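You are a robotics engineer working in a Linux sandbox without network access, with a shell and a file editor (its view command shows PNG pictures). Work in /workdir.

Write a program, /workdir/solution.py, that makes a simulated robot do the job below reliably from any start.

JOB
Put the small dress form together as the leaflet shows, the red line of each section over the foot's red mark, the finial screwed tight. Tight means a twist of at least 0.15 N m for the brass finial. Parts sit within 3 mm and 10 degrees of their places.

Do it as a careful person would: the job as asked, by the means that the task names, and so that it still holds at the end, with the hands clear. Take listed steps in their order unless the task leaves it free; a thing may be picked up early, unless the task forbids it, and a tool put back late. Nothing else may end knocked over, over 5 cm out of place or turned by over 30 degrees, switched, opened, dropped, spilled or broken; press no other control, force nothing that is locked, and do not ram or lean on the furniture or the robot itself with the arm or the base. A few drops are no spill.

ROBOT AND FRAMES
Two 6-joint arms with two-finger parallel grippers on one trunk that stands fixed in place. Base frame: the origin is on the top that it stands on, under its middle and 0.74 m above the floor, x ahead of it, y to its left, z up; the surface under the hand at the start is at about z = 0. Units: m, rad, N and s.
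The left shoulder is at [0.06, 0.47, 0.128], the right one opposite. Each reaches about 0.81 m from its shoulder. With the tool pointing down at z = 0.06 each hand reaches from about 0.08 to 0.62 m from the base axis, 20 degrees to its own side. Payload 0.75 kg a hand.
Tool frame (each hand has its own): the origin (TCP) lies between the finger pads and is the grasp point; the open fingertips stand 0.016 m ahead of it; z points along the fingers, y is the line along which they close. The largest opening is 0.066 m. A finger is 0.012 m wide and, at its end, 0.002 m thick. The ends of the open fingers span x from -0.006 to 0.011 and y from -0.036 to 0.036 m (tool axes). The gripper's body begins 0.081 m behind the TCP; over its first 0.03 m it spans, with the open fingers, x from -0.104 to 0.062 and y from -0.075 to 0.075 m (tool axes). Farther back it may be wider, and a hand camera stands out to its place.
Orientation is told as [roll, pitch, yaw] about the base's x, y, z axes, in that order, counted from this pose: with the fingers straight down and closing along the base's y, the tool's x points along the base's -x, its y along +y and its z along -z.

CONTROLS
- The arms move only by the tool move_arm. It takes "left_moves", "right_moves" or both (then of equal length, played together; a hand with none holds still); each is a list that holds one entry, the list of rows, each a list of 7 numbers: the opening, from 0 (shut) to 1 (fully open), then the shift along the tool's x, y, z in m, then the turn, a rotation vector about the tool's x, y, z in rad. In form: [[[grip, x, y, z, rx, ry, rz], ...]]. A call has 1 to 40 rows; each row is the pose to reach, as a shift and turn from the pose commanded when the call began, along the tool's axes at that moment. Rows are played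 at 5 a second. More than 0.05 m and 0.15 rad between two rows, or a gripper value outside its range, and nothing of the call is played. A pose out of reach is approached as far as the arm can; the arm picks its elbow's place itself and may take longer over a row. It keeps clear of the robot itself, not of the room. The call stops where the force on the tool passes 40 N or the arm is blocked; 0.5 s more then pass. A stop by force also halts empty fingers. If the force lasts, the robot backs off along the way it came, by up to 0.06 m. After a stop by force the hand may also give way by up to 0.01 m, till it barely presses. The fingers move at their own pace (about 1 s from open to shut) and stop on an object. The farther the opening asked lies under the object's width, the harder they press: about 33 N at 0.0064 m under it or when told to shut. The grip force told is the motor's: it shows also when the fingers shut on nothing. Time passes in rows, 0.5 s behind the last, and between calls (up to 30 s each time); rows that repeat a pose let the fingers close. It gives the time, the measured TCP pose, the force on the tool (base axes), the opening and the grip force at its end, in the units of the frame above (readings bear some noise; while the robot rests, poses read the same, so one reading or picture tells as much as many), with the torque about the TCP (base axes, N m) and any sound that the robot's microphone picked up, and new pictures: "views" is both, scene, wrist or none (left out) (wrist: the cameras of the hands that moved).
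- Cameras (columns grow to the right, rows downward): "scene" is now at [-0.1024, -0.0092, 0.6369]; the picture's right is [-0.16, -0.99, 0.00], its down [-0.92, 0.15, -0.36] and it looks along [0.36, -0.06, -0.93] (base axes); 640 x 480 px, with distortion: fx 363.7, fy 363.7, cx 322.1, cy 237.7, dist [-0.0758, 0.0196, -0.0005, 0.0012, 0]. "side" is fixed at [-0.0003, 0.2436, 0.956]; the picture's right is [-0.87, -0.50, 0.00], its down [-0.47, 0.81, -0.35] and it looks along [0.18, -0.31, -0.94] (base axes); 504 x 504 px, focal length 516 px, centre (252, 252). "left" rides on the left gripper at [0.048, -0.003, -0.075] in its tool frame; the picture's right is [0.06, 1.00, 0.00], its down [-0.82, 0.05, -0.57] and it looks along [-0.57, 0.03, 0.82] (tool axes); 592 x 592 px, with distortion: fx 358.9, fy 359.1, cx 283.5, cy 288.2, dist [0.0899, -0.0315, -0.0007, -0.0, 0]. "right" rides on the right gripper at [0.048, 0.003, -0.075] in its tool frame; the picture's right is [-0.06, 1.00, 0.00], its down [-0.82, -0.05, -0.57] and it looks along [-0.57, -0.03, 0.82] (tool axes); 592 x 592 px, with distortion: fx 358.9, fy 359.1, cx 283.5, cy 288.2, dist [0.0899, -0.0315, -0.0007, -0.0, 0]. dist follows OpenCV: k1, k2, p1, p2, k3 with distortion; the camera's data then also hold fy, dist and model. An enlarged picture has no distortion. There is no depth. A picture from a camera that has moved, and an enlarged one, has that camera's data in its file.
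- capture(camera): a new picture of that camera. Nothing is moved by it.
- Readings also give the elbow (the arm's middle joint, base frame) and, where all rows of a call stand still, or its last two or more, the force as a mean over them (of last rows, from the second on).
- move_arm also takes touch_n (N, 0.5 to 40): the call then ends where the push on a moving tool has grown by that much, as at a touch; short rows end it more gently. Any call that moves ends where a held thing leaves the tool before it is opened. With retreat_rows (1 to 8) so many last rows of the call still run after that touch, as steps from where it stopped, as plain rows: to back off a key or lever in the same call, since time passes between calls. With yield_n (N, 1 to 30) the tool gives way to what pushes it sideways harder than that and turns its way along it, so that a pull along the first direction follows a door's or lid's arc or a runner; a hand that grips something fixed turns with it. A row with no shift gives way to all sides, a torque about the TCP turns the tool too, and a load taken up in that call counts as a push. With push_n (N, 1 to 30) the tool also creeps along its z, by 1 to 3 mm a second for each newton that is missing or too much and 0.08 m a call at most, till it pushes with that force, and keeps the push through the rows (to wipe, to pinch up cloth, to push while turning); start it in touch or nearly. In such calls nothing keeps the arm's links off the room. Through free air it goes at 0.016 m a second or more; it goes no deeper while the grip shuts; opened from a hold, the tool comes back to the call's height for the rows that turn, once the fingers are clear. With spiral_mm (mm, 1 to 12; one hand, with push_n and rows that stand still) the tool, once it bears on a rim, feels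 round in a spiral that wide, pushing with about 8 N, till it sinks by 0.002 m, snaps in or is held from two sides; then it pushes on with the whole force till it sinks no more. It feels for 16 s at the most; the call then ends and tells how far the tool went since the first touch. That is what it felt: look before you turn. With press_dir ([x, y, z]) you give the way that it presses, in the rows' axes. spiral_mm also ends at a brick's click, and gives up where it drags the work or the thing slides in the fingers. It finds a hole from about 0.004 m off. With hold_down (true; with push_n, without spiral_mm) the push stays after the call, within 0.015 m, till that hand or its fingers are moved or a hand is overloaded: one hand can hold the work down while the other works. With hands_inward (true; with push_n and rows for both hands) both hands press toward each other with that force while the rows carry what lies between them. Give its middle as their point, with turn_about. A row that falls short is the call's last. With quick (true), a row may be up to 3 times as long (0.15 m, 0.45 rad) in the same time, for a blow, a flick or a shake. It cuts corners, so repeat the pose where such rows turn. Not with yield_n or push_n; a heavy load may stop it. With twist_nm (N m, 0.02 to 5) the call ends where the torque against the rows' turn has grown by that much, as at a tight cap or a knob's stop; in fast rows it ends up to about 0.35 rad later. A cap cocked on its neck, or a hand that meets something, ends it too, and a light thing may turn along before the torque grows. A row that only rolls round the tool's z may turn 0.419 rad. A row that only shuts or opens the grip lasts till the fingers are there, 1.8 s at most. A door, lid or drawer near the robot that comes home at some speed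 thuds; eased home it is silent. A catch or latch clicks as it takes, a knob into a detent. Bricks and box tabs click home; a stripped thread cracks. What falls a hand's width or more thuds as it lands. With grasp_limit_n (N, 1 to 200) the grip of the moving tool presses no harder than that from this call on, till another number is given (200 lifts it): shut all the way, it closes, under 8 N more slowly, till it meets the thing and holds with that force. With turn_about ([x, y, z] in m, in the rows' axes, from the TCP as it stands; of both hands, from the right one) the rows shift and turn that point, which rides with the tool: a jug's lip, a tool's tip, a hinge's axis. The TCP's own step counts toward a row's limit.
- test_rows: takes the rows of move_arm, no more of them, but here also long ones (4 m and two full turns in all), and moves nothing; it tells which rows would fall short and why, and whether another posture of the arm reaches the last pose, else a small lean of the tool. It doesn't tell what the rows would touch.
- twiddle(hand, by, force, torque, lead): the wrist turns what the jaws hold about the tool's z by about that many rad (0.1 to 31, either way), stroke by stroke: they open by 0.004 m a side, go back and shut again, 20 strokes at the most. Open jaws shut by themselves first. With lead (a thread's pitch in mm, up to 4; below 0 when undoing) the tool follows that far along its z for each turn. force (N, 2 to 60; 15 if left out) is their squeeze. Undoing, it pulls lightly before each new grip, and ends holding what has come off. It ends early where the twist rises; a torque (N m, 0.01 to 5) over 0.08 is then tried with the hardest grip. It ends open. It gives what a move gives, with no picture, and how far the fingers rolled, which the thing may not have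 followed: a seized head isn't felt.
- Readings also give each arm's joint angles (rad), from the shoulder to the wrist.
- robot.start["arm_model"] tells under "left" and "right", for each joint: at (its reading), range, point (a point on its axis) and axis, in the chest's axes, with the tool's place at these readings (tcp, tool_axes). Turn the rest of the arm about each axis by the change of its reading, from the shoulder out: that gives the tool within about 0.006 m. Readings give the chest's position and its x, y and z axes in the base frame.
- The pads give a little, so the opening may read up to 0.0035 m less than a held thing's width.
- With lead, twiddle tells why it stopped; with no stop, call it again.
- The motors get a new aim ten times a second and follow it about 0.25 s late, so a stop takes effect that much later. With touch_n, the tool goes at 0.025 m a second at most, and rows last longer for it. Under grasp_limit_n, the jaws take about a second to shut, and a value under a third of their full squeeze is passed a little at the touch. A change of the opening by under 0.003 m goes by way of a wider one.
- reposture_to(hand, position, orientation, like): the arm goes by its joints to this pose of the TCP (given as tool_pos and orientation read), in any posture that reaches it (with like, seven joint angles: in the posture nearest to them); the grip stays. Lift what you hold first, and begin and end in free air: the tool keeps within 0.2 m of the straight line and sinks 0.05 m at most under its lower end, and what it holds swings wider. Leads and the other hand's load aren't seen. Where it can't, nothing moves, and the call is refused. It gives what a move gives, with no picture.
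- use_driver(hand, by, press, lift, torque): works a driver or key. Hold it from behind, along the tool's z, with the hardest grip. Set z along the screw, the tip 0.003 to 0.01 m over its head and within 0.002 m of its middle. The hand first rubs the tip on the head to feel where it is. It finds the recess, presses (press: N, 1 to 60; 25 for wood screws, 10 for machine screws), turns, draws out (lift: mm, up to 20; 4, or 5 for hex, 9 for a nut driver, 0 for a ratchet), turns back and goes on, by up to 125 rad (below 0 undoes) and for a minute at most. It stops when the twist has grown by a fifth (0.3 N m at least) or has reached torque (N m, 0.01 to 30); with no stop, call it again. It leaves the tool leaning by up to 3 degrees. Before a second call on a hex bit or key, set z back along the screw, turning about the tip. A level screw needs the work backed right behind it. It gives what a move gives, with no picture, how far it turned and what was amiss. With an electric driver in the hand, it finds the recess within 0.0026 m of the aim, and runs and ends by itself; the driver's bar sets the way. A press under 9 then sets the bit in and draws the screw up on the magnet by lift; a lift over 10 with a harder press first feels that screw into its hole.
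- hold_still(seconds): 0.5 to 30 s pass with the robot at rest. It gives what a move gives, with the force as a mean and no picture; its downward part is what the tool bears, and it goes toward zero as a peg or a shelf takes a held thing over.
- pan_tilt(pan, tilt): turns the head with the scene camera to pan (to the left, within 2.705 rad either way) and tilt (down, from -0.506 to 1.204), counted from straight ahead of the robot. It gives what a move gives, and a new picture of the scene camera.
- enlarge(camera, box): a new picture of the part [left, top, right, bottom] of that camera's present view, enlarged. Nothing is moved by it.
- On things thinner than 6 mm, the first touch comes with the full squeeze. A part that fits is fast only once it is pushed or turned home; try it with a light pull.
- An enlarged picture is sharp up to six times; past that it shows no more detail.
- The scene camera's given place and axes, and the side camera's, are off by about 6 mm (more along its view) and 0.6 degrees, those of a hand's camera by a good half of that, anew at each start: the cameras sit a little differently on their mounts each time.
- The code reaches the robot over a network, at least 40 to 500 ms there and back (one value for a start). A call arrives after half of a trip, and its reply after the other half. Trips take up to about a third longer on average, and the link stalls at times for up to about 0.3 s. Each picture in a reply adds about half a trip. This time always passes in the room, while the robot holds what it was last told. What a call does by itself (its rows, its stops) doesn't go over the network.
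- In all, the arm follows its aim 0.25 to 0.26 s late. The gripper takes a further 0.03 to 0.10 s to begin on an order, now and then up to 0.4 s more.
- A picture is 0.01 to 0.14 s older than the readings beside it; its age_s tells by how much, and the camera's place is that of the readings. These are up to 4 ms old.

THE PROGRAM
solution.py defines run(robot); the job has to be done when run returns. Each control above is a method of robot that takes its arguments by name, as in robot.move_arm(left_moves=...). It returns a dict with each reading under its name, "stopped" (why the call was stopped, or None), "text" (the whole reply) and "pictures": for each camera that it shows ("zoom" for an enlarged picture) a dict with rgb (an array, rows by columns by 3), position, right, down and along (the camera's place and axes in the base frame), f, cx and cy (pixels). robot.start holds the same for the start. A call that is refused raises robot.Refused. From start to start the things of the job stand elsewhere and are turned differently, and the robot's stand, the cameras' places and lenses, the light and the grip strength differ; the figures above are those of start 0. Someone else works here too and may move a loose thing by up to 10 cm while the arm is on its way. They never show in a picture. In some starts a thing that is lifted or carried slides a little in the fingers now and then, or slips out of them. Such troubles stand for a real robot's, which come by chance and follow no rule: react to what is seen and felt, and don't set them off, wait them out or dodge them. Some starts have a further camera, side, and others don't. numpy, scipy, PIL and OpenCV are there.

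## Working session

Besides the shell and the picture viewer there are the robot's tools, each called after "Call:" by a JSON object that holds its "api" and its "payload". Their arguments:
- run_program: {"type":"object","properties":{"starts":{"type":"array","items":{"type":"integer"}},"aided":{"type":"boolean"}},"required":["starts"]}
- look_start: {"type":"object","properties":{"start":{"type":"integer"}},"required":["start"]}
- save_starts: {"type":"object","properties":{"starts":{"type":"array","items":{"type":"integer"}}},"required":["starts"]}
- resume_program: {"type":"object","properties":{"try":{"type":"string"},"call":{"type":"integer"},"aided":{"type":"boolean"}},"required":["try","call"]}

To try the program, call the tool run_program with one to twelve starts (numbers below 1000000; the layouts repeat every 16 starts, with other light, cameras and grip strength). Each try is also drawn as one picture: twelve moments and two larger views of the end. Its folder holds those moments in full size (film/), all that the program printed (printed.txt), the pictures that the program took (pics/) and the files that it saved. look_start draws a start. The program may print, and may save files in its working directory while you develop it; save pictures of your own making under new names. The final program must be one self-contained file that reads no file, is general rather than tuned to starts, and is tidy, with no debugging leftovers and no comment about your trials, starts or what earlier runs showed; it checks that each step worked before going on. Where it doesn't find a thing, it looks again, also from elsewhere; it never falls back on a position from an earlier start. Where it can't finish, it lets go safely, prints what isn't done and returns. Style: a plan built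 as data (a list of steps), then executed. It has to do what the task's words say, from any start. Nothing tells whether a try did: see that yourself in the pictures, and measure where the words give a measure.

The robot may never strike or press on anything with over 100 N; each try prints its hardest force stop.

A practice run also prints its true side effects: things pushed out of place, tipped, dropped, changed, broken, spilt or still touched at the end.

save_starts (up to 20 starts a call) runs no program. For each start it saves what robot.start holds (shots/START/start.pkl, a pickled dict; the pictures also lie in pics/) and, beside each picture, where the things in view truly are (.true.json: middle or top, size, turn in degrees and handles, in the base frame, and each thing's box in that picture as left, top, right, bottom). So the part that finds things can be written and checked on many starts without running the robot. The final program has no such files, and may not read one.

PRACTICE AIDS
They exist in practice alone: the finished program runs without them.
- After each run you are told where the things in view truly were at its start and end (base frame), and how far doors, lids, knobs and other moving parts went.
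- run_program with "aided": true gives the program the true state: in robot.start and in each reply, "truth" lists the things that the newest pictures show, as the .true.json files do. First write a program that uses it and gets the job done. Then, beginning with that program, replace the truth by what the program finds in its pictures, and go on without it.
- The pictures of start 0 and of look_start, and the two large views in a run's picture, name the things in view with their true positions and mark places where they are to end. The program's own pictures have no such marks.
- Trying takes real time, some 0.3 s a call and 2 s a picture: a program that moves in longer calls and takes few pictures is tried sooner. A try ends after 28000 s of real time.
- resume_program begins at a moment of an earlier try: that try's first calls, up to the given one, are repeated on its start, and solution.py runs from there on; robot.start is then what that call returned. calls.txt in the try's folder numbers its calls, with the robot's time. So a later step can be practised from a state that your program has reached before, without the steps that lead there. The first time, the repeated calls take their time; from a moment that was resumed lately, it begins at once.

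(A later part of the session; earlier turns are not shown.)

```bash
cd /workdir && cat /tmp/bash_jobs.1000/c664e661071d/stdout | tail -50; wc -l src/*.py; ls exp tmp | head -100
```

```text
0 | pol r62/0 | col r56/0 | hip PUSH-foot-r(0,15)@20 l0/0 >(79,220) l56/0 76s | wai PUSH-foot-r(3,14)@-20 r45/0 62s | bus l-15/0 >(202,196) l45/0 | nec l45/0 12s | pla l15/0 | fin PUSH-foot-r(-10,10)@0 r0/0 >(300,-19) l0/0 22s
1 | pol r68/0 | col r56/0 | hip l56/0 | wai l45/0 | bus PUSH-bust-l(-51,-29)@-44 l-15/0 >(142,196) l45/0 43s | nec PUSH-foot-l(-10,-10)@0 r30/0 49s | pla PUSH-foot-l(-10,-10)@0 l45/0 37s | fin r0/1
2 | pol r68/0 | col r56/0 | hip l56/0 | wai l-15/0 >(260,259) l56/0 | bus l30/0 | nec PUSH-foot-r(-20,36)@0 r45/0 50s | pla l15/0 | fin l0/0
3 | pol r68/0 | col r56/0 | hip l0/0 >(300,80) r56/0 | wai l45/0 | bus r56/0 | nec PUSH-foot-r(-16,28)@0 r30/0 53s | pla l15/0 | fin r-15/0 >(300,20) l0/0 8s
4 | pol r68/0 | col r56/0 | hip l-15/0 >(140,199) r56/0 | wai l-45/0 >(99,219) l45/0 | bus l45/0 | nec PUSH-foot-l(-7,-12)@0 r30/0 49s | pla PUSH-foot-l(-10,-10)@0 l30/0 36s | fin r-30/0 >(160,-199) r0/0 10s
8 | pol r62/1 | col l56/1 12s | hip PUSH-hip-l(77,-20)@45 l-15/0 >(338,320) l56/0 48s | wai l45/0 | bus l45/0 | nec PUSH-foot-l(-10,-10)@0 l30/0 50s | pla PUSH-foot-l(-10,-10)@0 r30/0 35s | fin r0/0
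9 | pol r68/0 | col l56/0 7s | hip l-15/0 >(379,320) l56/0 | wai r45/0 | bus l30/0 | nec PUSH-foot-r(-20,36)@0 r30/0 45s | pla l15/0 | fin r-30/2 >(320,0) l0/0 11s
10 | pol r68/0 | col r56/0 10s | hip l-15/0 >(159,180) r56/0 | wai l-15/0 >(80,180) r56/0 | bus l-15/0 >(123,222) r56/0 | nec PUSH-foot-l(-16,-28)@0 r15/0 53s | pla r30/0 | fin r0/0
11 | pol r62/0 | col r56/0 | hip l56/0 | wai l15/0 >(320,59) l56/0 | bus l45/0 | nec PUSH-foot-l(-23,-23)@0 r15/0 51s | pla l30/0 | fin r-30/0 >(160,-219) r0/0 9s
12 | pol r62/0 | col r56/0 | hip l-15/0 >(381,120) r56/0 | wai l-15/0 >(219,140) r56/0 | bus l-15/0 >(197,163) r45/0 | nec PUSH-foot-l(-16,-28)@0 r30/0 47s | pla r15/0 | fin r0/0
13 | pol r68/0 | col r56/0 8s | hip l56/0 | wai l15/0 >(100,180) l56/0 | bus l-45/0 | nec PUSH-foot-l(-20,-11)@0 r30/0 53s | pla l-30/1 >(80,220) l30/0 9s | fin l-15/0 >(280,0) r0/0 10s
14 | pol r62/0 | col r56/0 | hip l-15/0 >(358,300) l56/0 | wai r45/0 | bus l45/0 | nec PUSH-foot-l(-21,-36)@0 r30/0 49s | pla l-30/0 | fin r0/0
15 | pol r62/0 | col r56/0 | hip l56/0 | wai l-15/0 >(80,179) l56/0 | bus l45/0 | nec PUSH-foot-r(-16,28)@0 r45/0 43s | pla l15/0 | fin l0/0
   120 src/a_head.py
   156 src/b_shapes.py
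    93 src/bb_belief.py
    82 src/c_things.py
   209 src/e_fit.py
   123 src/f_find.py
   106 src/g_arm.py
   199 src/h_hand.py
   110 src/i_room.py
   221 src/j_cell.py
   194 src/k_holds.py
   257 src/m_work.py
   336 src/p_form.py
    46 src/z_plan.py
  2252 total
exp:
a1.py
an.py
base.py
cal1.py
cal2.py
cal3.py
cal4.py
dev.py
e1.py
e2.py
e3.py
e4.py
k2.py
k3.py
k4.py
kin.py
l.py
r1.py
r2.py
r3.py
replay.py
s1.py
s2.py
s3.py
s4.py
s5.py
s6.py
s7.py
shapes0.py
snap.py
t1.py
t2.py
t3.py
t4.py
t5.py
t6.py
wrap.py
x_free.py
x_keep.py
x_screw1.py
x_screw2.py
x_screw3.py

tmp:
P.pkl
a.png
a.txt
all.py
b.txt
cams.pkl
e1.py
e2.py
e3.py
ed.py
k0.txt
k1.txt
k2.txt
keep.pkl
keep.png
m.png
m0.png
m1.png
m2.png
o1.txt
o2.txt
snap34.log
snap_011_start11_209.b64
snap_011_start16_314.b64
snap_011_start16_463.b64
snap_016_start34_417.b64
```

```bash
cd /workdir && cat src/a_head.py src/z_plan.py src/p_form.py
```

```text
"""Assembles the small dress form as its leaflet shows."""
import itertools
from collections.abc import Callable
from contextlib import suppress
from dataclasses import dataclass
from functools import cached_property

import cv2
import numpy as np
from scipy.interpolate import PchipInterpolator
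from scipy.sparse.csgraph import dijkstra
from scipy.spatial import cKDTree
from scipy.spatial.transform import Rotation

MM = 0.001
DEG = np.pi / 180
UP = np.array([0.0, 0.0, 1.0])


# ---------------------------------------------------------------- geometry

def turn(vector):
    return cv2.Rodrigues(np.asarray(vector, float))[0]


def turn_of(R):
    return Rotation.from_matrix(R).as_rotvec()


def about_x(angle):
    c, s = np.cos(angle), np.sin(angle)
    return np.array([[1, 0, 0], [0, c, -s], [0, s, c]])


def about_y(angle):
    c, s = np.cos(angle), np.sin(angle)
    return np.array([[c, 0, s], [0, 1, 0], [-s, 0, c]])


def about_z(angle):
    c, s = np.cos(angle), np.sin(angle)
    return np.array([[c, -s, 0], [s, c, 0], [0, 0, 1]])


def pose(R=None, p=(0, 0, 0)):
    T = np.eye(4)
    if R is not None:
        T[:3, :3] = R
    T[:3, 3] = p
    return T


def inverse(T):
    return pose(T[:3, :3].T, -T[:3, :3].T @ T[:3, 3])


def apply(T, points):
    return np.asarray(points) @ T[:3, :3].T + T[:3, 3]


def shifted(T, shift):
    return pose(T[:3, :3], T[:3, 3] + shift)


def nudged(T, twist):
    """T after a shift and a turn about its own origin, both in base axes."""
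    return pose(turn(twist[3:]) @ T[:3, :3], T[:3, 3] + twist[:3])


def twist_between(A, B):
    return np.r_[B[:3, 3] - A[:3, 3], turn_of(B[:3, :3] @ A[:3, :3].T)]


def norm(v):
    return np.linalg.norm(v, axis=-1)


def unit(v):
    v = np.asarray(v, float)
    return v / np.maximum(norm(v), 1e-12)[..., None]


def wrap(angle, period=2 * np.pi):
    return (angle + period / 2) % period - period / 2


def heading(v):
    return np.arctan2(v[1], v[0])


def level(angle):
    return np.array([np.cos(angle), np.sin(angle), 0.0])


def angle_between(a, b):
    return np.arccos(np.clip(unit(a) @ unit(b), -1, 1))


def swing(a, b):
    """The smallest rotation that takes direction a to direction b."""
    return turn(unit(np.cross(a, b)) * angle_between(a, b))


def lever(reach):
    """Carries a twist about one point over to a point that lies so far from it."""
    L = np.eye(6)
    L[:3, 3:] = np.cross(reach, np.eye(3))
    return L


def scatter(T, shift, tilt, about):
    """The covariance of T's twist, if it may shift along and turn about the axes of another pose."""
    G = lever(T[:3, 3] - about[:3, 3]) @ np.kron(np.eye(2), about[:3, :3])
    return G * np.r_[np.broadcast_to(shift, 3), np.broadcast_to(tilt, 3)] ** 2 @ G.T


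def widest(covariance, reach):
    """The largest spread, in m, that a twist's covariance gives a point so far from its origin."""
    L = lever(reach)[:3]
    return np.sqrt(np.linalg.eigvalsh(L @ covariance @ L.T)[-1])


# ---------------------------------------------------------------- the plan

@dataclass
class Step:
    title: str
    skill: Callable
    arguments: tuple = ()


PLAN = [
    Step("clear the view", Builder.clear_view),
    Step("look over the table", Builder.survey),
    Step("learn the left arm's errors", Builder.calibrate, ("left",)),
    Step("learn the right arm's errors", Builder.calibrate, ("right",)),
    Step("stand the pole in the foot", Builder.fit, (POLE,)),
    Step("slide on the column", Builder.fit, (COLUMN,)),
    Step("slide on the hip section", Builder.fit, (HIP,)),
    Step("slide on the waist section", Builder.fit, (WAIST,)),
    Step("slide on the bust section", Builder.fit, (BUST,)),
    Step("slide on the neck piece", Builder.fit, (NECK,)),
    Step("slide on the neck plate", Builder.fit, (PLATE,)),
    Step("screw the finial on", Builder.screw_on, (FINIAL,)),
]
ATTEMPTS = 7


def carry_out(builder, step):
    for _ in range(ATTEMPTS):
        try:
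            step.skill(builder, *step.arguments)
            return True
        except Trouble as trouble:
            print(f"Trying to {step.title}: {trouble}.")
            builder.recover()
    return False


def run(robot):
    builder = Builder(robot)
    for number, step in enumerate(PLAN):
        if not carry_out(builder, step):
            print("Not done: " + "; ".join(left.title for left in PLAN[number:]) + ".")
            return
    print("The dress form is put together.")


# ---------------------------------------------------------------- the dress form

TIGHT = 0.15  # N m
AWKWARD = 0.85  # the cost of a hold above which the stand is better moved
STROKE = 2.75  # rad of the last joint, either way


@dataclass
class Joint:
    """A part, what it goes onto, and the heights on that at which its underside enters and comes to rest."""
    part: str
    base: str
    entry: float
    seat: float

    @property
    def run(self):
        return self.entry - self.seat

    @property
    def rise(self):
        """How high over its seat the part is brought before it is lined up."""
        return self.run + (11 if self.part == "finial" else 20) * MM


POLE = Joint("pole", "foot", 40 * MM, 10 * MM)
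COLUMN, HIP, WAIST, BUST, NECK, PLATE, FINIAL = (
    Joint(part, "pole", SHAPES["pole"].height, seat * MM) for part, seat in
    [("column", 34), ("hip", 70), ("waist", 120), ("bust", 162), ("neck", 233), ("plate", 253), ("finial", 262)])


class Builder(Worker):
    def __init__(self, robot):
        super().__init__(robot)
        self.foot, self.pole = self.cell.foot, self.cell.pole
        self.entered, self.pushed_by, self.pushed_for = None, np.zeros(3), None

    def seats(self, joint):
        return [self.things[joint.base].T @ pose(about_z(k * np.pi / 2), UP * joint.seat) for k in range(4)]

    def goals(self, joint):
        """The poses in which the part sits right."""
        return [T for T in self.seats(joint) if not len(SHAPES[joint.part].red) or T[:3, 0] @ self.foot.T[:3, 0] > 0.7]

    def nearest_goal(self, joint):
        return min(self.goals(joint), key=lambda goal: apart(goal, self.things[joint.part].T))

    def height_on(self, joint, play=3.5 * MM):
        """How high over its seat the part is, or None if it isn't in line with it."""
        miss = inverse(self.nearest_goal(joint)) @ self.things[joint.part].T
        if norm(miss[:2, 3]) < play and norm(turn_of(miss[:3, :3])) < 12 * DEG:
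            return miss[2, 3]

    def seated(self, joint):
        thing, height = self.things[joint.part], self.height_on(joint)
        return thing.found and thing.parent is self.things[joint.base] and height is not None and abs(height) < 2.5 * MM

    def pin_on(self, joint, down):
        """Takes in that the part is on its base, to within their play, and perhaps all the way down."""
        thing, goal = self.things[joint.part], self.nearest_goal(joint)
        self.belief.pin(thing, self.things[joint.base], goal, [0.4 * MM, 0.4 * MM, 0.3 * MM if down else 1],
                        np.array([0.9, 0.9, 2.5]) * DEG, thing.T)

    def loosen_stand(self, amount):
        """Allows for the foot having slid and the pole having rocked in it."""
        foot, pole = self.foot, self.pole
        self.belief.loosen(foot, np.array([1, 1, 0.02]) * amount * MM, np.array([0.02, 0.02, 0.7]) * amount * DEG, foot.T)
        if pole.parent is foot:
            self.belief.loosen(pole, 0.1 * MM, np.array([0.25, 0.25, 1]) * amount * DEG, foot.T @ pose(None, UP * 0.04))

    def stack(self):
        return self.cell.riding_on(self.foot)

    def line_up(self, hand, joint, from_head):
        """Measures the held part and what it goes onto."""
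        cell, base = self.cell, self.things[joint.base]
        views = [self.check_hold(hand)]
        if from_head:
            views.append(cell.close_up(hand.held.middle, apply(base.T, UP * (joint.entry - 25 * MM))))
        seen = []
        for view in views:
            seen.append(cell.sight(view, base))
            cell.look(view, [t for t in self.stack() if t is not base] + [hand.held] * (view.camera is cell.scene))
        if False in seen and True not in seen and from_head:
            raise Trouble(f"the {base.name} isn't where it was")

    def bring_over(self, hand, joint, yaw=0.0):
        """Brings the held part just over its entry. Returns the tool's pose as a function of its height over the seat."""
        thing, base = hand.held, self.things[joint.base]
        hold, room = Hold(hand, inverse(thing.local), hand.width), Room(self.cell, hand)
        options = cheapest([(hold.strain(goal, joint.rise) + apart(goal, thing.T), goal) for goal in self.goals(joint)],
                           lambda goal: hold.risk(room, shifted(goal, UP * 5 * MM), joint.rise - 5 * MM), 4)
        if not options:
            raise Trouble(f"the {thing.name} can't be fitted as it is held")
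        seat = inverse(base.T) @ options[0][1] @ pose(about_z(yaw))

        def tool_at(height):
            return base.T @ shifted(seat, UP * height) @ inverse(thing.local)

        self.travel(hand, tool_at(joint.rise))
        self.line_up(hand, joint, from_head=True)
        hand.settle(tool_at(joint.run + 8 * MM), 2 * MM, 2, thing.local[:3, 3], [1, 1, 0.5])
        self.line_up(hand, joint, from_head=joint.part == "pole")
        hand.settle(tool_at(joint.run + 4 * MM), 0.8 * MM, 5, thing.local[:3, 3], [1, 1, 0.3])
        return tool_at

    def slide_on(self, hand, joint):
        """Threads the held part, turned a little either way if it catches, and takes it down to its seat."""
        inside = max(joint.run - 20 * MM, 0)
        for yaw in (0, 6 * DEG, -6 * DEG):
            tool_at = self.bring_over(hand, joint, yaw)
            self.entered = joint
            hand.glide(tool_at(inside), 0.15, free=False)
            self.loosen_stand(1)
            self.line_up(hand, joint, from_head=False)
            height = self.height_on(joint, 5 * MM)
            if height is not None and height < inside + 4.5 * MM:
                break
            hand.glide(shifted(hand.T, UP * 30 * MM))
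            self.entered = None
        else:
            raise Trouble(f"the {joint.part} doesn't go on")
        self.pin_on(joint, down=False)
        for _ in range(2):
            height = (inverse(self.nearest_goal(joint)) @ hand.held.T)[2, 3]
            if height > 1.5 * MM:
                hand.glide(tool_at(-0.5 * MM), 0.3, free=False)
        self.let_go(hand, self.things[joint.base])
        self.entered = None

    def check_seat(self, hand, joint):
        """Raises unless the part that the hand has let go shows on its seat."""
        cell, thing = self.cell, self.things[joint.part]
        self.pin_on(joint, down=True)
        self.belief.loosen(thing, np.array([0.3, 0.3, 2]) * MM, 1 * DEG, thing.T)
        self.loosen_stand(2)
        near = cell.sight(cell.capture(hand), thing)
        self.withdraw(hand)
        view = cell.close_up(thing.middle, apply(self.things[joint.base].T, UP * joint.seat))
        cell.look(view, [other for other in self.stack() if other is not thing])
        if not cell.sight(view, thing) and not near:
            self.belief.attach(thing, None)
            thing.found = False
        if not self.seated(joint):
            raise Trouble(f"the {thing.name} doesn't sit on its place")
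        self.pin_on(joint, down=True)

    def find_on_base(self, joint):
        """Looks whether a part that was lost has come to rest on its base."""
        thing, base = self.things[joint.part], self.things[joint.base]
        view, fits = self.cell.close_up(*(apply(base.T, UP * z) for z in (joint.seat, joint.entry + thing.shape.height))), []
        self.loosen_stand(2)
        self.cell.look(view, self.stack())
        hiders = self.cell.hiders(view, thing)
        heights = np.unique(np.maximum(joint.run - np.array([0, 3.5 * MM, 7 * MM, 12 * MM, joint.run]), 0))
        for seat, height in itertools.product(self.seats(joint), heights):
            T = shifted(seat, UP * height)
            sighting = view.fit(thing.shape, T, T, scatter(T, 1.5 * MM, 4 * DEG, T), hiders)
            fits.append((likeness(view, thing, sighting, hiders) - 0.05 * (height > 0), T))
        score, T = max(fits, key=lambda fit: fit[0])
        if score > 0.55:
            self.belief.put(thing, T, base)
            self.belief.loosen(thing, 1.5 * MM, 4 * DEG, T)
            thing.found, thing.front = True, 0.0
            self.cell.sight(view, thing)

    def locate(self, joint):
        thing = self.things[joint.part]
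        if not thing.found and norm((thing.middle - self.foot.middle)[:2]) < 60 * MM:
            self.find_on_base(joint)
        self.check_table()
        if not thing.found:
            self.search(thing)
        self.confirm_front(thing)

    def awkwardness(self, joint, shift=0.0):
        """The cost of the best hold for fitting the part, were the stand shifted."""
        poses = {thing.name: shifted(thing.T, shift) if thing in self.stack() else None for thing in self.cell.found()}
        chooser = Chooser(self.cell, self.things[joint.part], **poses)
        return chooser.easiest(chooser.givings([shifted(self.goals(joint)[0], shift)], joint.rise), joint.rise)

    def bring_within_reach(self, joint):
        """Pushes the foot a little where the part is hard to fit otherwise, minding the parts that come later."""
        def gain(shift):
            cost = self.awkwardness(joint, shift) if norm(self.pushed_by + shift) < 43 * MM else np.inf
            if cost >= now:
                return np.inf
            later = [self.awkwardness(other, shift) for other in (BUST, FINIAL) if other.seat > joint.seat]
            return cost + np.minimum(later, 4).sum() + norm(shift) / 0.05

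        now, before = self.awkwardness(joint), self.foot.middle
        if now == np.inf or now > AWKWARD and self.pushed_for is not joint and norm(self.pushed_by) < 20 * MM:
            self.pushed_for = joint
            try:
                self.push(self.foot, gain)
            finally:
                self.pushed_by += self.foot.middle - before

    def fetch(self, joint):
        """Takes the part in a hold that can fit it, putting it down between holds as needed. Returns the hand."""
        thing = self.things[joint.part]
        self.bring_within_reach(joint)
        for fair in (3.5, 5, 7, np.inf, np.inf):
            lift = Chooser.LIFT if thing.parent is None else (self.nearest_goal(joint) - thing.T)[2, 3] + joint.rise
            chooser = Chooser(self.cell, thing, lift)
            hold, spot = chooser.choose(self.goals(joint), joint.rise, fair)
            if hold is None:
                self.make_room(thing)
            else:
                self.pick(hold, thing, lift)
                if spot is None:
                    return hold.hand
                self.set_down(hold.hand, spot)
                self.withdraw(hold.hand)
            self.locate(joint)
        raise Trouble(f"no good hold on the {thing.name} was reached")

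    def fit(self, joint):
        self.locate(joint)
        if not self.seated(joint):
            hand = self.fetch(joint)
            self.slide_on(hand, joint)
            self.check_seat(hand, joint)

    def start_thread(self, hand, joint):
        """Sets the held finial on the stud with a light push."""
        thing = hand.held
        if angle_between(thing.T[:3, 2], -hand.T[:3, 2]) > 6 * DEG:
            raise Trouble(f"the {thing.name} sits askew in the fingers")
        for _ in range(3):
            tool_at = self.bring_over(hand, joint)
            hand.glide(tool_at(joint.run - 6 * MM), 0.15, free=False)
            self.loosen_stand(1)
            self.line_up(hand, joint, from_head=False)
            height = self.height_on(joint, 2.5 * MM)
            if height is not None and height < joint.run - 2.2 * MM:
                break
            hand.glide(shifted(hand.T, UP * 14 * MM))
        else:
            raise Trouble(f"the {thing.name} doesn't go on")
        self.pin_on(joint, down=False)
        self.belief.attach(thing, self.pole)
        hand.held = None

    def over_finial(self, hand, joint):
        """The tool's pose, at its present roll, for gripping the finial on the stud."""
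        T = self.things[joint.part].T
        return pose(swing(hand.T[:3, 2], -self.pole.T[:3, 2]) @ hand.T[:3, :3], apply(T, UP * 21 * MM))

    def grip_anew(self, hand, joint, roll=-STROKE):
        """Opens, rolls back, makes sure that the finial is on the stud and between the fingers, and shuts."""
        thing = self.things[joint.part]
        hand.open_to(40 * MM)
        hand.roll_to(roll)
        self.loosen_stand(1)
        self.belief.loosen(thing, np.array([0.2, 0.2, 1]) * MM, 0.5 * DEG, thing.T)
        if thing in self.cell.look(self.cell.capture(hand), self.stack()) or self.height_on(joint) is None:
            raise Trouble(f"the {thing.name} isn't on the stud")
        hand.settle(self.over_finial(hand, joint), 1.8 * MM, 3, weights=[1, 1, 0.7])
        hand.open_to(0)
        if not 20 * MM < hand.width < 28.5 * MM:
            raise Trouble(f"the fingers closed to {hand.width / MM:.0f} mm on the {thing.name}")

    def run_down(self, hand, joint):
        """Turns the finial stroke by stroke till it begins to resist."""
        for _ in range(14):
            if hand.roll_to(STROKE, 1.5 * MM, twist_nm=0.12):
                return
            self.things[joint.part].nudge(np.r_[-UP * 0.9 * MM, 0, 0, 0])
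            self.grip_anew(hand, joint)
        raise Trouble(f"the {joint.part} doesn't take on the thread")

    def tighten(self, hand, joint):
        """Turns on in small steps, bearing down so that the foot holds, till the twist is well over what is asked."""
        before, twists, width = self.foot.T, [0.1, 0.1], hand.width
        for step in range(14):
            more = np.clip(3 * (1.7 * TIGHT - twists[-1]), 0.15, 0.3)
            slipped = twists[-1] < twists[-2] - 0.04 or abs(hand.width - width) > 0.5 * MM
            regrip = slipped or hand.linkage.read[5] + more > STROKE
            if regrip:
                self.grip_anew(hand, joint)
                width = hand.width
            hand.roll_to(hand.linkage.read[5] + more, 3 * MM * (regrip or step == 0), 0.08)
            twists.append(hand.twist())
            self.loosen_stand(4)
            self.cell.look(self.cell.capture(hand), self.stack())
            if np.mean(twists[-2:]) > 1.45 * TIGHT or angle_between(before[:3, 0], self.foot.T[:3, 0]) > 8 * DEG:
                break
        if np.mean(sorted(twists)[-2:]) < 1.2 * TIGHT:
            raise Trouble(f"the {joint.part} took a twist of only {max(twists):.2f} N m")

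    def red_line_errors(self):
        """By how much each section's red line is turned from the foot's mark."""
        return [heading(self.foot.T[:3, :3].T @ thing.T[:3, 0]) for thing in self.stack()[1:] if len(thing.shape.red)]

    def turn_back(self, hand, joint):
        """Tightening turns the form through the play of its square holes. This brings the red line back over the mark."""
        self.grip_anew(hand, joint, hand.linkage.read[5].clip(-STROKE + 0.5, STROKE))
        hand.roll_to(hand.linkage.read[5] + np.clip(np.mean(self.red_line_errors()), -8 * DEG, 0), 0, 0.05)
        self.loosen_stand(4)

    def screw_on(self, joint):
        thing = self.things[joint.part]
        self.locate(joint)
        if thing.parent is self.pole and self.height_on(joint) is not None:
            hold = Chooser(self.cell, thing, 0).from_above()
            hand = hold.hand
            self.approach(hold, thing)
            self.grip_anew(hand, joint)
        else:
            hand = self.fetch(joint)
            self.start_thread(hand, joint)
        self.run_down(hand, joint)
        self.tighten(hand, joint)
        self.turn_back(hand, joint)
        self.let_go(hand)
        self.check_seat(hand, joint)

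    def recover(self):
        """Gets both hands empty and clear: a part that is on its way down stays there, another is put back."""
        entered, self.entered = self.entered, None
        for hand in self.hands:
            if hand.held and not entered:
                with suppress(Trouble):
                    self.put_back(hand)
            thing = hand.held
            if thing or hand.grip == 0 or any(norm(t.middle - hand.T[:3, 3]) < 25 * MM for t in self.cell.found()):
                with suppress(Trouble):
                    self.let_go(hand)
            for _ in range(3):
                with suppress(Trouble):
                    self.withdraw(hand)
            if thing:
                thing.found = False
```

```bash
cd /workdir && cat src/k_holds.py src/m_work.py
```

```text
# ---------------------------------------------------------------- choosing holds

@dataclass
class Grip:
    """How a thing may be held. A place is a height on its axis and how far ahead of the TCP that lies, in mm.

    Angles are the tool's to that axis, in degrees: the best and the flattest for fitting the thing, and all to try.
    """
    places: tuple
    spins: range
    best_angle: float
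    flattest: float = 70
    angles: tuple = (0, 15, 30, 45, 56, 62, 75, 90, 110, 130, -15, -30, -45, -56)


ANY_SPIN, ACROSS = range(0, 360, 15), range(0, 360, 180)
GRIPS = {
    "pole": Grip(((130, 3), (130, 11)), range(0, 360, 90), 66, 70, (56, 62, 68, 75, 90, 105, -50, -60, -75, -90)),
    "column": Grip(((19, 4), (19, 10)), ANY_SPIN, 58),
    "hip": Grip(((23, 2), (27, 5), (37, 5)), ACROSS, 58),
    "waist": Grip(((22, 2), (26, 5), (36, 5)), ACROSS, 56),
    "bust": Grip(((26, 2), (30, 5), (37, 5)), ACROSS, 50),
    "neck": Grip(((11, 4), (11, 10)), ANY_SPIN, 30),
    "plate": Grip(((5, 5), (5, 12)), ANY_SPIN, 15),
    "finial": Grip(((16.5, 4), (16.5, 8), (16.5, 11)), ANY_SPIN, 0, 1),
}


class Hold:
    """A hand and its tool's pose in the frame of a thing, with the costs of that for fitting and for carrying it."""

    def __init__(self, hand, grasp, width, cost=0.0, shakiness=0.0):
        self.hand, self.grasp, self.width, self.cost, self.shakiness = hand, grasp, width, cost, shakiness
        self.opening = min(OPENING, width + 18 * MM)

    def strain(self, T, rise):
        """The joints' cost of holding the thing at T and of rising with it."""
        tool = T @ self.grasp
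        low = strain(self.hand.joints(tool))
        return low if low == np.inf else low + strain(self.hand.joints(shifted(tool, UP * rise)))

    def risk(self, room, T, rise):
        """The cost of how close to other things that takes the hand, coming or going empty included."""
        tool = T @ self.grasp
        gap = room.gap_along(tool, shifted(tool, UP * rise), self.width)
        gap = min(gap, room.standoff(tool, self.opening)[0]) if gap > 0 else gap
        return 3 * np.exp(-gap / (4 * MM)) if gap > 0 else np.inf


def holds_of(thing, hands, grip):
    cloud, holds = thing.shape.cloud, []
    for spin, angle, (rank, (height, pad)) in itertools.product(grip.spins, grip.angles, enumerate(grip.places)):
        R = pointing(spin * DEG, angle * DEG)
        across = cloud[abs(cloud[:, 2] - height * MM) < 10 * MM] @ R[:, 1]
        grasp = pose(R, (UP * height - R[:, 2] * pad) * MM + R[:, 1] * (across.min() + across.max()) / 2)
        if abs(angle) < 65:
            grasp[2, 3] += max(0, 1.7 * MM - apply(grasp, FINGERS[1].cloud)[:, 2].min())
        holds += [Hold(hand, grasp, np.ptp(across), abs(angle - grip.best_angle) / 60 + 0.4 * rank, 0.8 * rank)
                  for hand in hands]
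    return holds


def cheapest(options, further, count):
    """The first few options (cost, ...) in order whose further cost, which is slow to reckon, is finite; the best first."""
    chosen = []
    for cost, *option in sorted(options, key=lambda option: option[0]):
        if cost == np.inf or len(chosen) == count:
            break
        cost += further(*option)
        if cost < np.inf:
            chosen.append((cost, *option))
    return sorted(chosen, key=lambda option: option[0])


class Chooser:
    """Finds a hold that takes a thing to one of its goals, or first to a spot from where another hold can."""
    LIFT = 40 * MM

    def __init__(self, cell, thing, lift=LIFT, **poses):
        self.cell, self.thing, self.lift = cell, thing, lift
        self.rooms = {hand: Room(cell, hand, **{**poses, thing.name: None}) for hand in cell.hands}
        self.holds, self.risks = holds_of(thing, cell.hands, GRIPS[thing.name]), {}

    def risk(self, hold, T, rise):
        key = hold, T.tobytes()
        if key not in self.risks:
            self.risks[key] = hold.risk(self.rooms[hold.hand], T, rise)
        return self.risks[key]

    def taking(self, hold):
        """The cost of a hold where the thing lies. Those like one that has failed cost more."""
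        failed = sum(hand is hold.hand and apart(grasp, hold.grasp) < 45 * MM for hand, grasp in self.thing.failed)
        return hold.strain(self.thing.T, self.lift) + hold.shakiness + 1.5 * failed

    def givings(self, goals, rise):
        return [(hold.cost + hold.strain(goal, rise), hold, goal) for hold in self.holds for goal in goals
                if hold.grasp[2, 2] < -np.cos(GRIPS[self.thing.name].flattest * DEG)]

    def easiest(self, options, rise):
        """The cost, with its risk, of the best of these options (cost, hold, pose)."""
        return min([option[0] for option in cheapest(options, lambda hold, T: self.risk(hold, T, rise), 4)], default=np.inf)

    def cost_of_taking(self, T):
        """The cost of the best of a sample of holds, were the thing to lie at T."""
        holds = [hold for hold in self.holds if (T @ hold.grasp)[2, 2] < -np.cos(66 * DEG)]
        sample = np.random.default_rng(0).permutation(holds)[:120]
        return self.easiest([(hold.strain(T, self.lift) + hold.shakiness, hold, T) for hold in sample], self.lift)

    def direct(self, givings, rise):
        taking = {hold: self.taking(hold) for hold in {option[1] for option in givings if option[0] < np.inf}}
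        options = [(cost + taking[hold], hold, goal) for cost, hold, goal in givings if hold in taking]

        def risk(hold, goal):
            first = self.risk(hold, self.thing.T, self.lift)
            return first if first == np.inf else first + self.risk(hold, goal, rise)

        return cheapest(options, risk, 10)

    def from_above(self):
        """The best hold along the thing's axis for turning it where it is."""
        options = self.direct(self.givings([self.thing.T], 0), 0)
        if not options:
            raise Trouble(f"neither hand can come at the {self.thing.name} from above")
        return options[0][1]

    def spots(self):
        """The cost and the place of free and even spots."""
        cell, room = self.cell, self.rooms[self.cell.hands[0]]
        ring = np.array([level(a) for a in np.arange(12) * np.pi / 6]) * (self.thing.shape.box[1, 0] + 8 * MM)
        spots = []
        for x, y in itertools.product(np.arange(0.08, 0.4, 0.02), np.arange(-0.32, 0.33, 0.02)):
            z = cell.flat_under(ring + [x, y, 0])
            free = room.tree.query([x, y, 15 * MM])[0] - ring[0, 0]
            if z is not None and free > 15 * MM:
                away = norm(self.thing.middle[:2] - [x, y])
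                spots.append((np.exp(-free / 0.04) + away / 0.6, np.array([x, y, z])))
        chosen = []
        for cost, spot in sorted(spots, key=lambda option: option[0]):
            if all(norm(spot - other) > 55 * MM for _, other in chosen):
                chosen.append((cost, spot))
        return chosen

    def rest_poses(self, hold, tilt, spots):
        """The cost and the pose for the ways in which a hold can put the thing down at this tilt."""
        shape, poses = self.thing.shape, []
        for side in (0, np.pi)[:1 + (tilt != 0)]:
            R = about_x(tilt * DEG) @ about_z(side - heading(hold.grasp[:3, 1]))
            offset = R @ shape.middle * [1, 1, 0] + UP * (shape.cloud @ R[2]).min()
            if (R @ hold.grasp[:3, 2])[2] < -np.cos(66 * DEG):
                poses += [(cost, pose(about_z(yaw), spot) @ pose(R, -offset))
                          for cost, spot in spots for yaw in np.arange(12) * np.pi / 6]
        return [(cost + hold.strain(T, self.LIFT), T) for cost, T in poses]

    def by_way_of(self, tilt, seconds):
        """Holds and rest poses at this tilt from which one of the second holds, if any are given, can go on."""
        spots = self.spots()
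        usable = [hold for hold in self.holds if self.rest_poses(hold, tilt, spots[:1])]
        firsts = [option for hand in self.cell.hands for option in cheapest(
            [(self.taking(hold) + abs(hold.grasp[2, 2] + 1) / 2, hold) for hold in usable if hold.hand is hand],
            lambda hold: self.risk(hold, self.thing.T, self.lift), 12)[:3]]
        options = []
        for first_cost, hold in firsts:
            for cost, T in self.rest_poses(hold, tilt, spots):
                if cost < np.inf:
                    nexts = [(more + second.strain(T, self.LIFT), second) for more, second in seconds] or [(0, hold)]
                    options += [(first_cost + cost + more, hold, T, second)
                                for more, second in sorted(nexts, key=lambda option: option[0])[:2]]

        def risk(hold, T, second):
            last = self.risk(second, T, self.LIFT)
            return last if last == np.inf else last + self.risk(hold, T, self.LIFT)

        return cheapest(options, risk, 10)

    def choose(self, goals, rise, fair):
        """A hold, if there is one, and the pose to put the thing down in unless it can go to a goal at a fair cost."""
        givings = self.givings(goals, rise)
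        direct = self.direct(givings, rise)
        if direct and direct[0][0] < fair:
            return direct[0][1], None
        seconds = [option[:2] for hand in self.cell.hands for option in cheapest(
            [option for option in givings if option[1].hand is hand], lambda hold, goal: self.risk(hold, goal, rise), 8)[:4]]
        if not seconds:
            raise Trouble(f"neither hand can bring the {self.thing.name} to its place")
        tilts, leaning = self.thing.looks.tilts, angle_between(self.thing.T[:3, 2], UP) / DEG
        staged = self.by_way_of(tilts[0], seconds)
        if direct and (not staged or direct[0][0] < staged[0][0] + 1):
            return direct[0][1], None
        for tilt in tilts[1:]:
            if not staged and 0 < tilt < leaning + 20 and not len(self.thing.shape.red):
                staged = self.by_way_of(tilt, [])
        return staged[0][1:3] if staged else (None, None)


# ---------------------------------------------------------------- looking, taking and putting down

class Worker:
    """The robot's plain skills."""

    def __init__(self, robot):
        self.cell = Cell(robot)
        self.belief, self.things, self.hands = self.cell.belief, self.cell.things, self.cell.hands

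    def travel(self, hand, T):
        """Goes there round everything, giving the more room the less the arm is known."""
        goal = hand.joints(T)
        if goal is None:
            raise Trouble(f"the {hand.side} hand can't reach that far")
        margin = 16 * MM + min(self.belief.doubt(hand.tool, self.cell.foot, np.zeros(3)), 20 * MM)
        hand.follow(Room(self.cell, hand).route(goal, hand.width, hand.held, margin))

    def withdraw(self, hand):
        if apart(hand.T, hand.rest) > 50 * MM:
            self.travel(hand, hand.rest)
        hand.regain_aim()

    def clear_view(self):
        """Draws both hands up and back from the table before anything is known of it."""
        for hand in self.hands:
            hand.regain_aim()
            hand.follow([np.linspace(hand.q, hand.joints(hand.rest), 25)])

    def survey(self):
        cell, plain = self.cell, self.cell.aim_head()
        view = cell.overview(3, 2)
        for thing in self.things.values():
            cell.find(plain if thing.name == "leaflet" else view, thing)
        if not cell.foot.found:
            raise Trouble("the foot isn't found")
        cell.ground(*cell.found())
        if cell.pole.found and self.things["pole board"].found:
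            cell.rests = inverse(self.things["pole board"].T) @ cell.pole.T
        cell.find_clutter(plain)

    def viewpoints(self, hand, point, distance, azimuths):
        """Tool poses, with room around them, from which the hand's camera looks at the point along those azimuths."""
        room = Room(self.cell, hand)
        margin = 20 * MM + self.belief.doubt(hand.tool, self.cell.foot, np.zeros(3)) / 2
        for azimuth, tilt in itertools.product(azimuths, (0, 25 * DEG, -25 * DEG)):
            R = pointing(azimuth, tilt)
            T = pose(R, point - R @ apply(hand.mount, UP * distance))
            q = hand.joints(T)
            if strain(q) < 0.7 and room.gap(q, OPENING) > min(margin, 28 * MM):
                yield T

    def view_from(self, hand, T):
        self.travel(hand, T)
        view = self.cell.capture(hand)
        self.cell.look(view, self.cell.found())
        return view

    def calibrate(self, side):
        """Shows the things to the hand's camera from postures far apart, which teaches the arm's errors."""
        cell, hand, visited = self.cell, next(hand for hand in self.hands if hand.side == side), []
        near = sorted((t for t in cell.found() if t.name in GRIPS), key=lambda t: norm(t.middle - hand.base[:3, 3]))
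        for rank, thing in enumerate([cell.foot, *near[:1], cell.foot, *near[1:3]]):
            facing = heading(thing.middle - hand.base[:3, 3])
            azimuths = facing + np.arange(-4, 5) * 30 * DEG * (rank > 0)
            options = list(self.viewpoints(hand, thing.middle, 0.24 if rank else 0.32, np.unique(azimuths)))
            if options:
                T = max(options, key=lambda T: min((norm(hand.joints(T) - q) for q in visited), default=0))
                self.view_from(hand, T)
                visited.append(hand.q)
        self.withdraw(hand)

    def confirm_front(self, thing):
        """Looks at the side where the red line should be, unless enough of it has been seen."""
        for hand in sorted(self.hands, key=lambda hand: norm(thing.middle - hand.base[:3, 3])):
            if len(thing.shape.red) and thing.front < 25:
                azimuths = heading(thing.T[:3, 1]) + np.array([0, 180, 35, -35, 145, -145]) * DEG
                for T in itertools.islice(self.viewpoints(hand, thing.middle, 0.22, azimuths), 1):
                    self.view_from(hand, T)
                    self.withdraw(hand)

    def check_table(self):
        """Makes sure that the loose things lie where they are believed to, and finds those that don't."""
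        cell = self.cell
        loose = [thing for thing in self.things.values() if thing.parent is None and thing.name != "leaflet"]
        missing = cell.look(cell.overview(2, 1), [thing for thing in loose if thing.found])
        if missing or not all(thing.found for thing in loose):
            view = cell.overview(3, 2)
            for thing in cell.look(view, missing):
                if thing.name in FLAT:
                    cell.sight(view, thing, pushed(thing))
                else:
                    thing.found = False
            for thing in loose:
                if not thing.found:
                    cell.find(view, thing)
                    cell.ground(thing)

    def search(self, thing):
        """Looks for the thing with the hands' cameras, first where it was last known."""
        spots = [np.array([x, y, 0]) for x in (0.05, 0.33) for y in (-0.25, 0, 0.25)]
        for spot in [thing.middle * [1, 1, 0], *sorted(spots, key=lambda spot: norm(spot - thing.middle))]:
            for hand in sorted(self.hands, key=lambda hand: norm(spot - hand.base[:3, 3]))[:1 + (abs(spot[1]) < 0.12)]:
                azimuths = heading(spot - hand.base[:3, 3]) + np.array([0, 40, -40]) * DEG
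                for T in itertools.islice(self.viewpoints(hand, spot, 0.27, azimuths), 1):
                    self.cell.find(self.view_from(hand, T), thing)
                    self.withdraw(hand)
                    if thing.found:
                        self.cell.ground(thing)
                        return
        raise Trouble(f"the {thing.name} isn't found")

    def approach(self, hold, thing):
        """Brings the open hand round the thing, after a look at it from near by."""
        cell, hand = self.cell, hold.hand

        def standoff():
            gap, T = Room(cell, hand, **{thing.name: None}).standoff(thing.T @ hold.grasp, hold.opening)
            if gap <= 0:
                raise Trouble(f"there is no room to take the {thing.name}")
            return T

        hand.open_to(hold.opening)
        self.travel(hand, standoff())
        view, axis = cell.capture(hand), thing.T[:3, 2]
        if not cell.sight(view, thing, leaning(thing)):
            cell.find(view, thing)
            cell.ground(thing)
            raise Trouble(f"the {thing.name} isn't where it was")
        cell.look(view, [other for other in cell.found() if other is not thing])
        if angle_between(axis, thing.T[:3, 2]) > 8 * DEG:
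            raise Trouble(f"the {thing.name} leans otherwise than it seemed")
        hand.settle(standoff(), 2 * MM, 2)
        hand.settle(thing.T @ hold.grasp, 0.9 * MM, 4)

    def pick(self, hold, thing, lift):
        hand = hold.hand
        thing.failed.append((hand, hold.grasp))
        self.approach(hold, thing)
        hand.open_to(0)
        if not -9 * MM < hand.width - hold.width < 4 * MM:
            raise Trouble(f"the fingers closed to {hand.width / MM:.0f} mm on the {thing.name}")
        self.belief.attach(thing, hand.tool)
        hand.held, hand.taken_at = thing, hand.T
        self.belief.loosen(thing, 1.5 * MM, 3 * DEG, hand.T)
        hand.glide(shifted(hand.T, UP * lift))
        self.check_hold(hand)
        thing.failed.pop()

    def check_hold(self, hand):
        """Measures how the thing sits in the fingers, where it may have slid. Returns the picture."""
        thing, view = hand.held, self.cell.capture(hand)
        if hand.width < 4 * MM:
            hand.lose_load()
            raise Trouble(f"the {thing.name} has slipped out")
        self.belief.loosen(thing, np.array([1, 0.3, 1]) * MM, np.array([0.5, 1.5, 0.5]) * DEG, hand.T)
        if not self.cell.sight(view, thing, (np.array([7, 1, 7]) * MM, np.array([3, 14, 6]) * DEG, hand.T)):
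            raise Trouble(f"the {thing.name} isn't seen in the fingers")
        return view

    def let_go(self, hand, parent=None):
        """Opens the fingers and backs away from what is between them."""
        thing = hand.held
        hand.held = None
        if thing:
            self.belief.attach(thing, parent)
            self.belief.loosen(thing, 1.5 * MM, 3 * DEG, thing.T)
        between_fingers = {t.name: None for t in self.cell.found() if t is thing or norm(t.middle - hand.T[:3, 3]) < 25 * MM}
        room = Room(self.cell, hand, **between_fingers)
        hand.open_to(OPENING if room.gap(hand.q, OPENING, grasping=True) > 5 * MM else hand.opening)
        gap, T = room.standoff(hand.T, hand.opening)
        for way in ([T] if gap > 0 else []) + [shifted(hand.T, -hand.T[:3, 2] * back * MM) for back in (40, 20)]:
            if hand.line(hand.T, way) is not None:
                hand.glide(way)
                break

    def set_down(self, hand, T):
        thing = hand.held
        self.travel(hand, shifted(T, UP * Chooser.LIFT) @ inverse(thing.local))
        view = self.check_hold(hand)
        self.cell.look(view, [other for other in self.cell.found() if other is not thing])
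        hand.settle(shifted(T, UP * 5 * MM) @ inverse(thing.local), 2 * MM, 2)
        hand.glide(shifted(T, -UP * 0.5 * MM) @ inverse(thing.local), 0.15, free=False)
        self.let_go(hand)
        self.cell.sight(self.cell.capture(hand), thing, leaning(thing))
        self.cell.ground(thing)

    def put_back(self, hand):
        """Lowers the held thing to the place that it was taken from."""
        self.travel(hand, shifted(hand.taken_at, UP * Chooser.LIFT))
        hand.glide(hand.taken_at, 0.2, free=False)

    def choose_push(self, thing, gain):
        """The hand, its first pose and the shift of the push that costs least. The gain is the cost of a shift."""
        cell, X = self.cell, apply(thing.T, thing.shape.cloud)
        riders = {other.name: None for other in cell.riding_on(thing)}
        rooms = {hand: (Room(cell, hand), Room(cell, hand, **riders)) for hand in self.hands}
        height = 4.5 * MM if thing.name in FLAT else min(thing.shape.height / 2, 9 * MM)
        tips, options = np.array([*thing.middle[:2], X[:, 2].min() + height]), []
        for azimuth, length in itertools.product(np.arange(24) * np.pi / 12, np.array([15, 24, 33, 42, 60, 80]) * MM):
            way = level(azimuth)
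            swept = np.vstack([X[::40] + way * length * t for t in (0.3, 0.6, 1)])
            if swept[:, 0].min() < TABLE[0, 0] + 25 * MM or (cell.floor(swept, 2 * MM) > swept[:, 2] + 2 * MM).any():
                continue
            cost = gain(way * length)
            behind = np.max((tips - X[norm(np.cross(X - tips, way)) < 5 * MM]) @ way)
            for hand, aside, roll in itertools.product(self.hands, np.array([0, 20, -20, 45, -45]) * DEG, (-1, 1)):
                R = pointing(azimuth + aside, 45 * DEG) @ about_z(roll * np.pi / 2)
                first = pose(R, tips - way * (behind + 8 * MM) - R[:, 2] * 16 * MM)
                strains = strain(hand.joints(first)) + strain(hand.joints(shifted(first, way * (length + 8 * MM))))
                options.append((cost + strains + 2 * abs(aside), hand, first, way * length))

        def risk(hand, first, shift):
            gap = min(rooms[hand][0].standoff(first, 0)[0],
                      rooms[hand][1].gap_along(first, shifted(first, shift + unit(shift) * 8 * MM), 0))
            free = gap > 0 and rooms[hand][1].distance(X[::10] + shift, 0) >= min(5 * MM, rooms[hand][1].distance(X[::10], 0))
            return np.exp(-gap / (4 * MM)) if free else np.inf

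        options = cheapest(options, risk, 8)
        if not options:
            raise Trouble(f"the {thing.name} can't be pushed to a better place")
        return options[0][1:]

    def push(self, thing, gain):
        """Pushes the thing over the table with the shut fingertips, and measures it afresh."""
        cell = self.cell
        hand, first, shift = self.choose_push(thing, gain)
        first = inverse(thing.T) @ first
        hand.open_to(0)
        self.travel(hand, Room(cell, hand).standoff(thing.T @ first, 0)[1])
        if thing in cell.look(cell.capture(hand), cell.found()):
            raise Trouble(f"the {thing.name} isn't where it was")
        hand.settle(thing.T @ first, 1.2 * MM, 3, weights=[0.5, 0.5, 1])
        last = shifted(thing.T @ first, shift + unit(shift) * 8 * MM)
        hand.glide(last, 0.15, free=False)
        hand.glide(shifted(last, unit(shift) * np.clip((last - hand.T)[:3, 3] @ unit(shift), 0, 10 * MM)), 0.15, free=False)
        thing.local = shifted(thing.local, shift - unit(shift) * ((last - hand.T)[:3, 3] @ unit(shift)))
        self.belief.loosen(thing, np.array([5, 5, 0.1]) * MM, np.array([0.1, 0.1, 5]) * DEG, pose(None, thing.middle))
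        hand.glide(shifted(hand.T, -hand.T[:3, 2] * 40 * MM - unit(shift) * 5 * MM))
        cell.look(cell.capture(hand), cell.riding_on(thing))
        self.withdraw(hand)
        hand.open_to(OPENING)
        view = cell.close_up(*(other.middle for other in cell.riding_on(thing)))
        if not cell.sight(view, thing, pushed(thing)) and thing is not cell.foot:
            thing.found = False
        cell.look(view, cell.found())

    def make_room(self, thing):
        """Pushes a thing that no hand can take to where one can, or at least away from what is round it."""
        chooser, X = Chooser(self.cell, thing), apply(thing.T, thing.shape.cloud[::40])

        def gain(shift):
            crowding = np.exp(-chooser.rooms[self.hands[0]].tree.query(X + shift)[0].min() / 0.02)
            return min(chooser.cost_of_taking(shifted(thing.T, shift)), 7) + 4 * crowding + norm(shift) / 0.04

        self.push(thing, gain)
```

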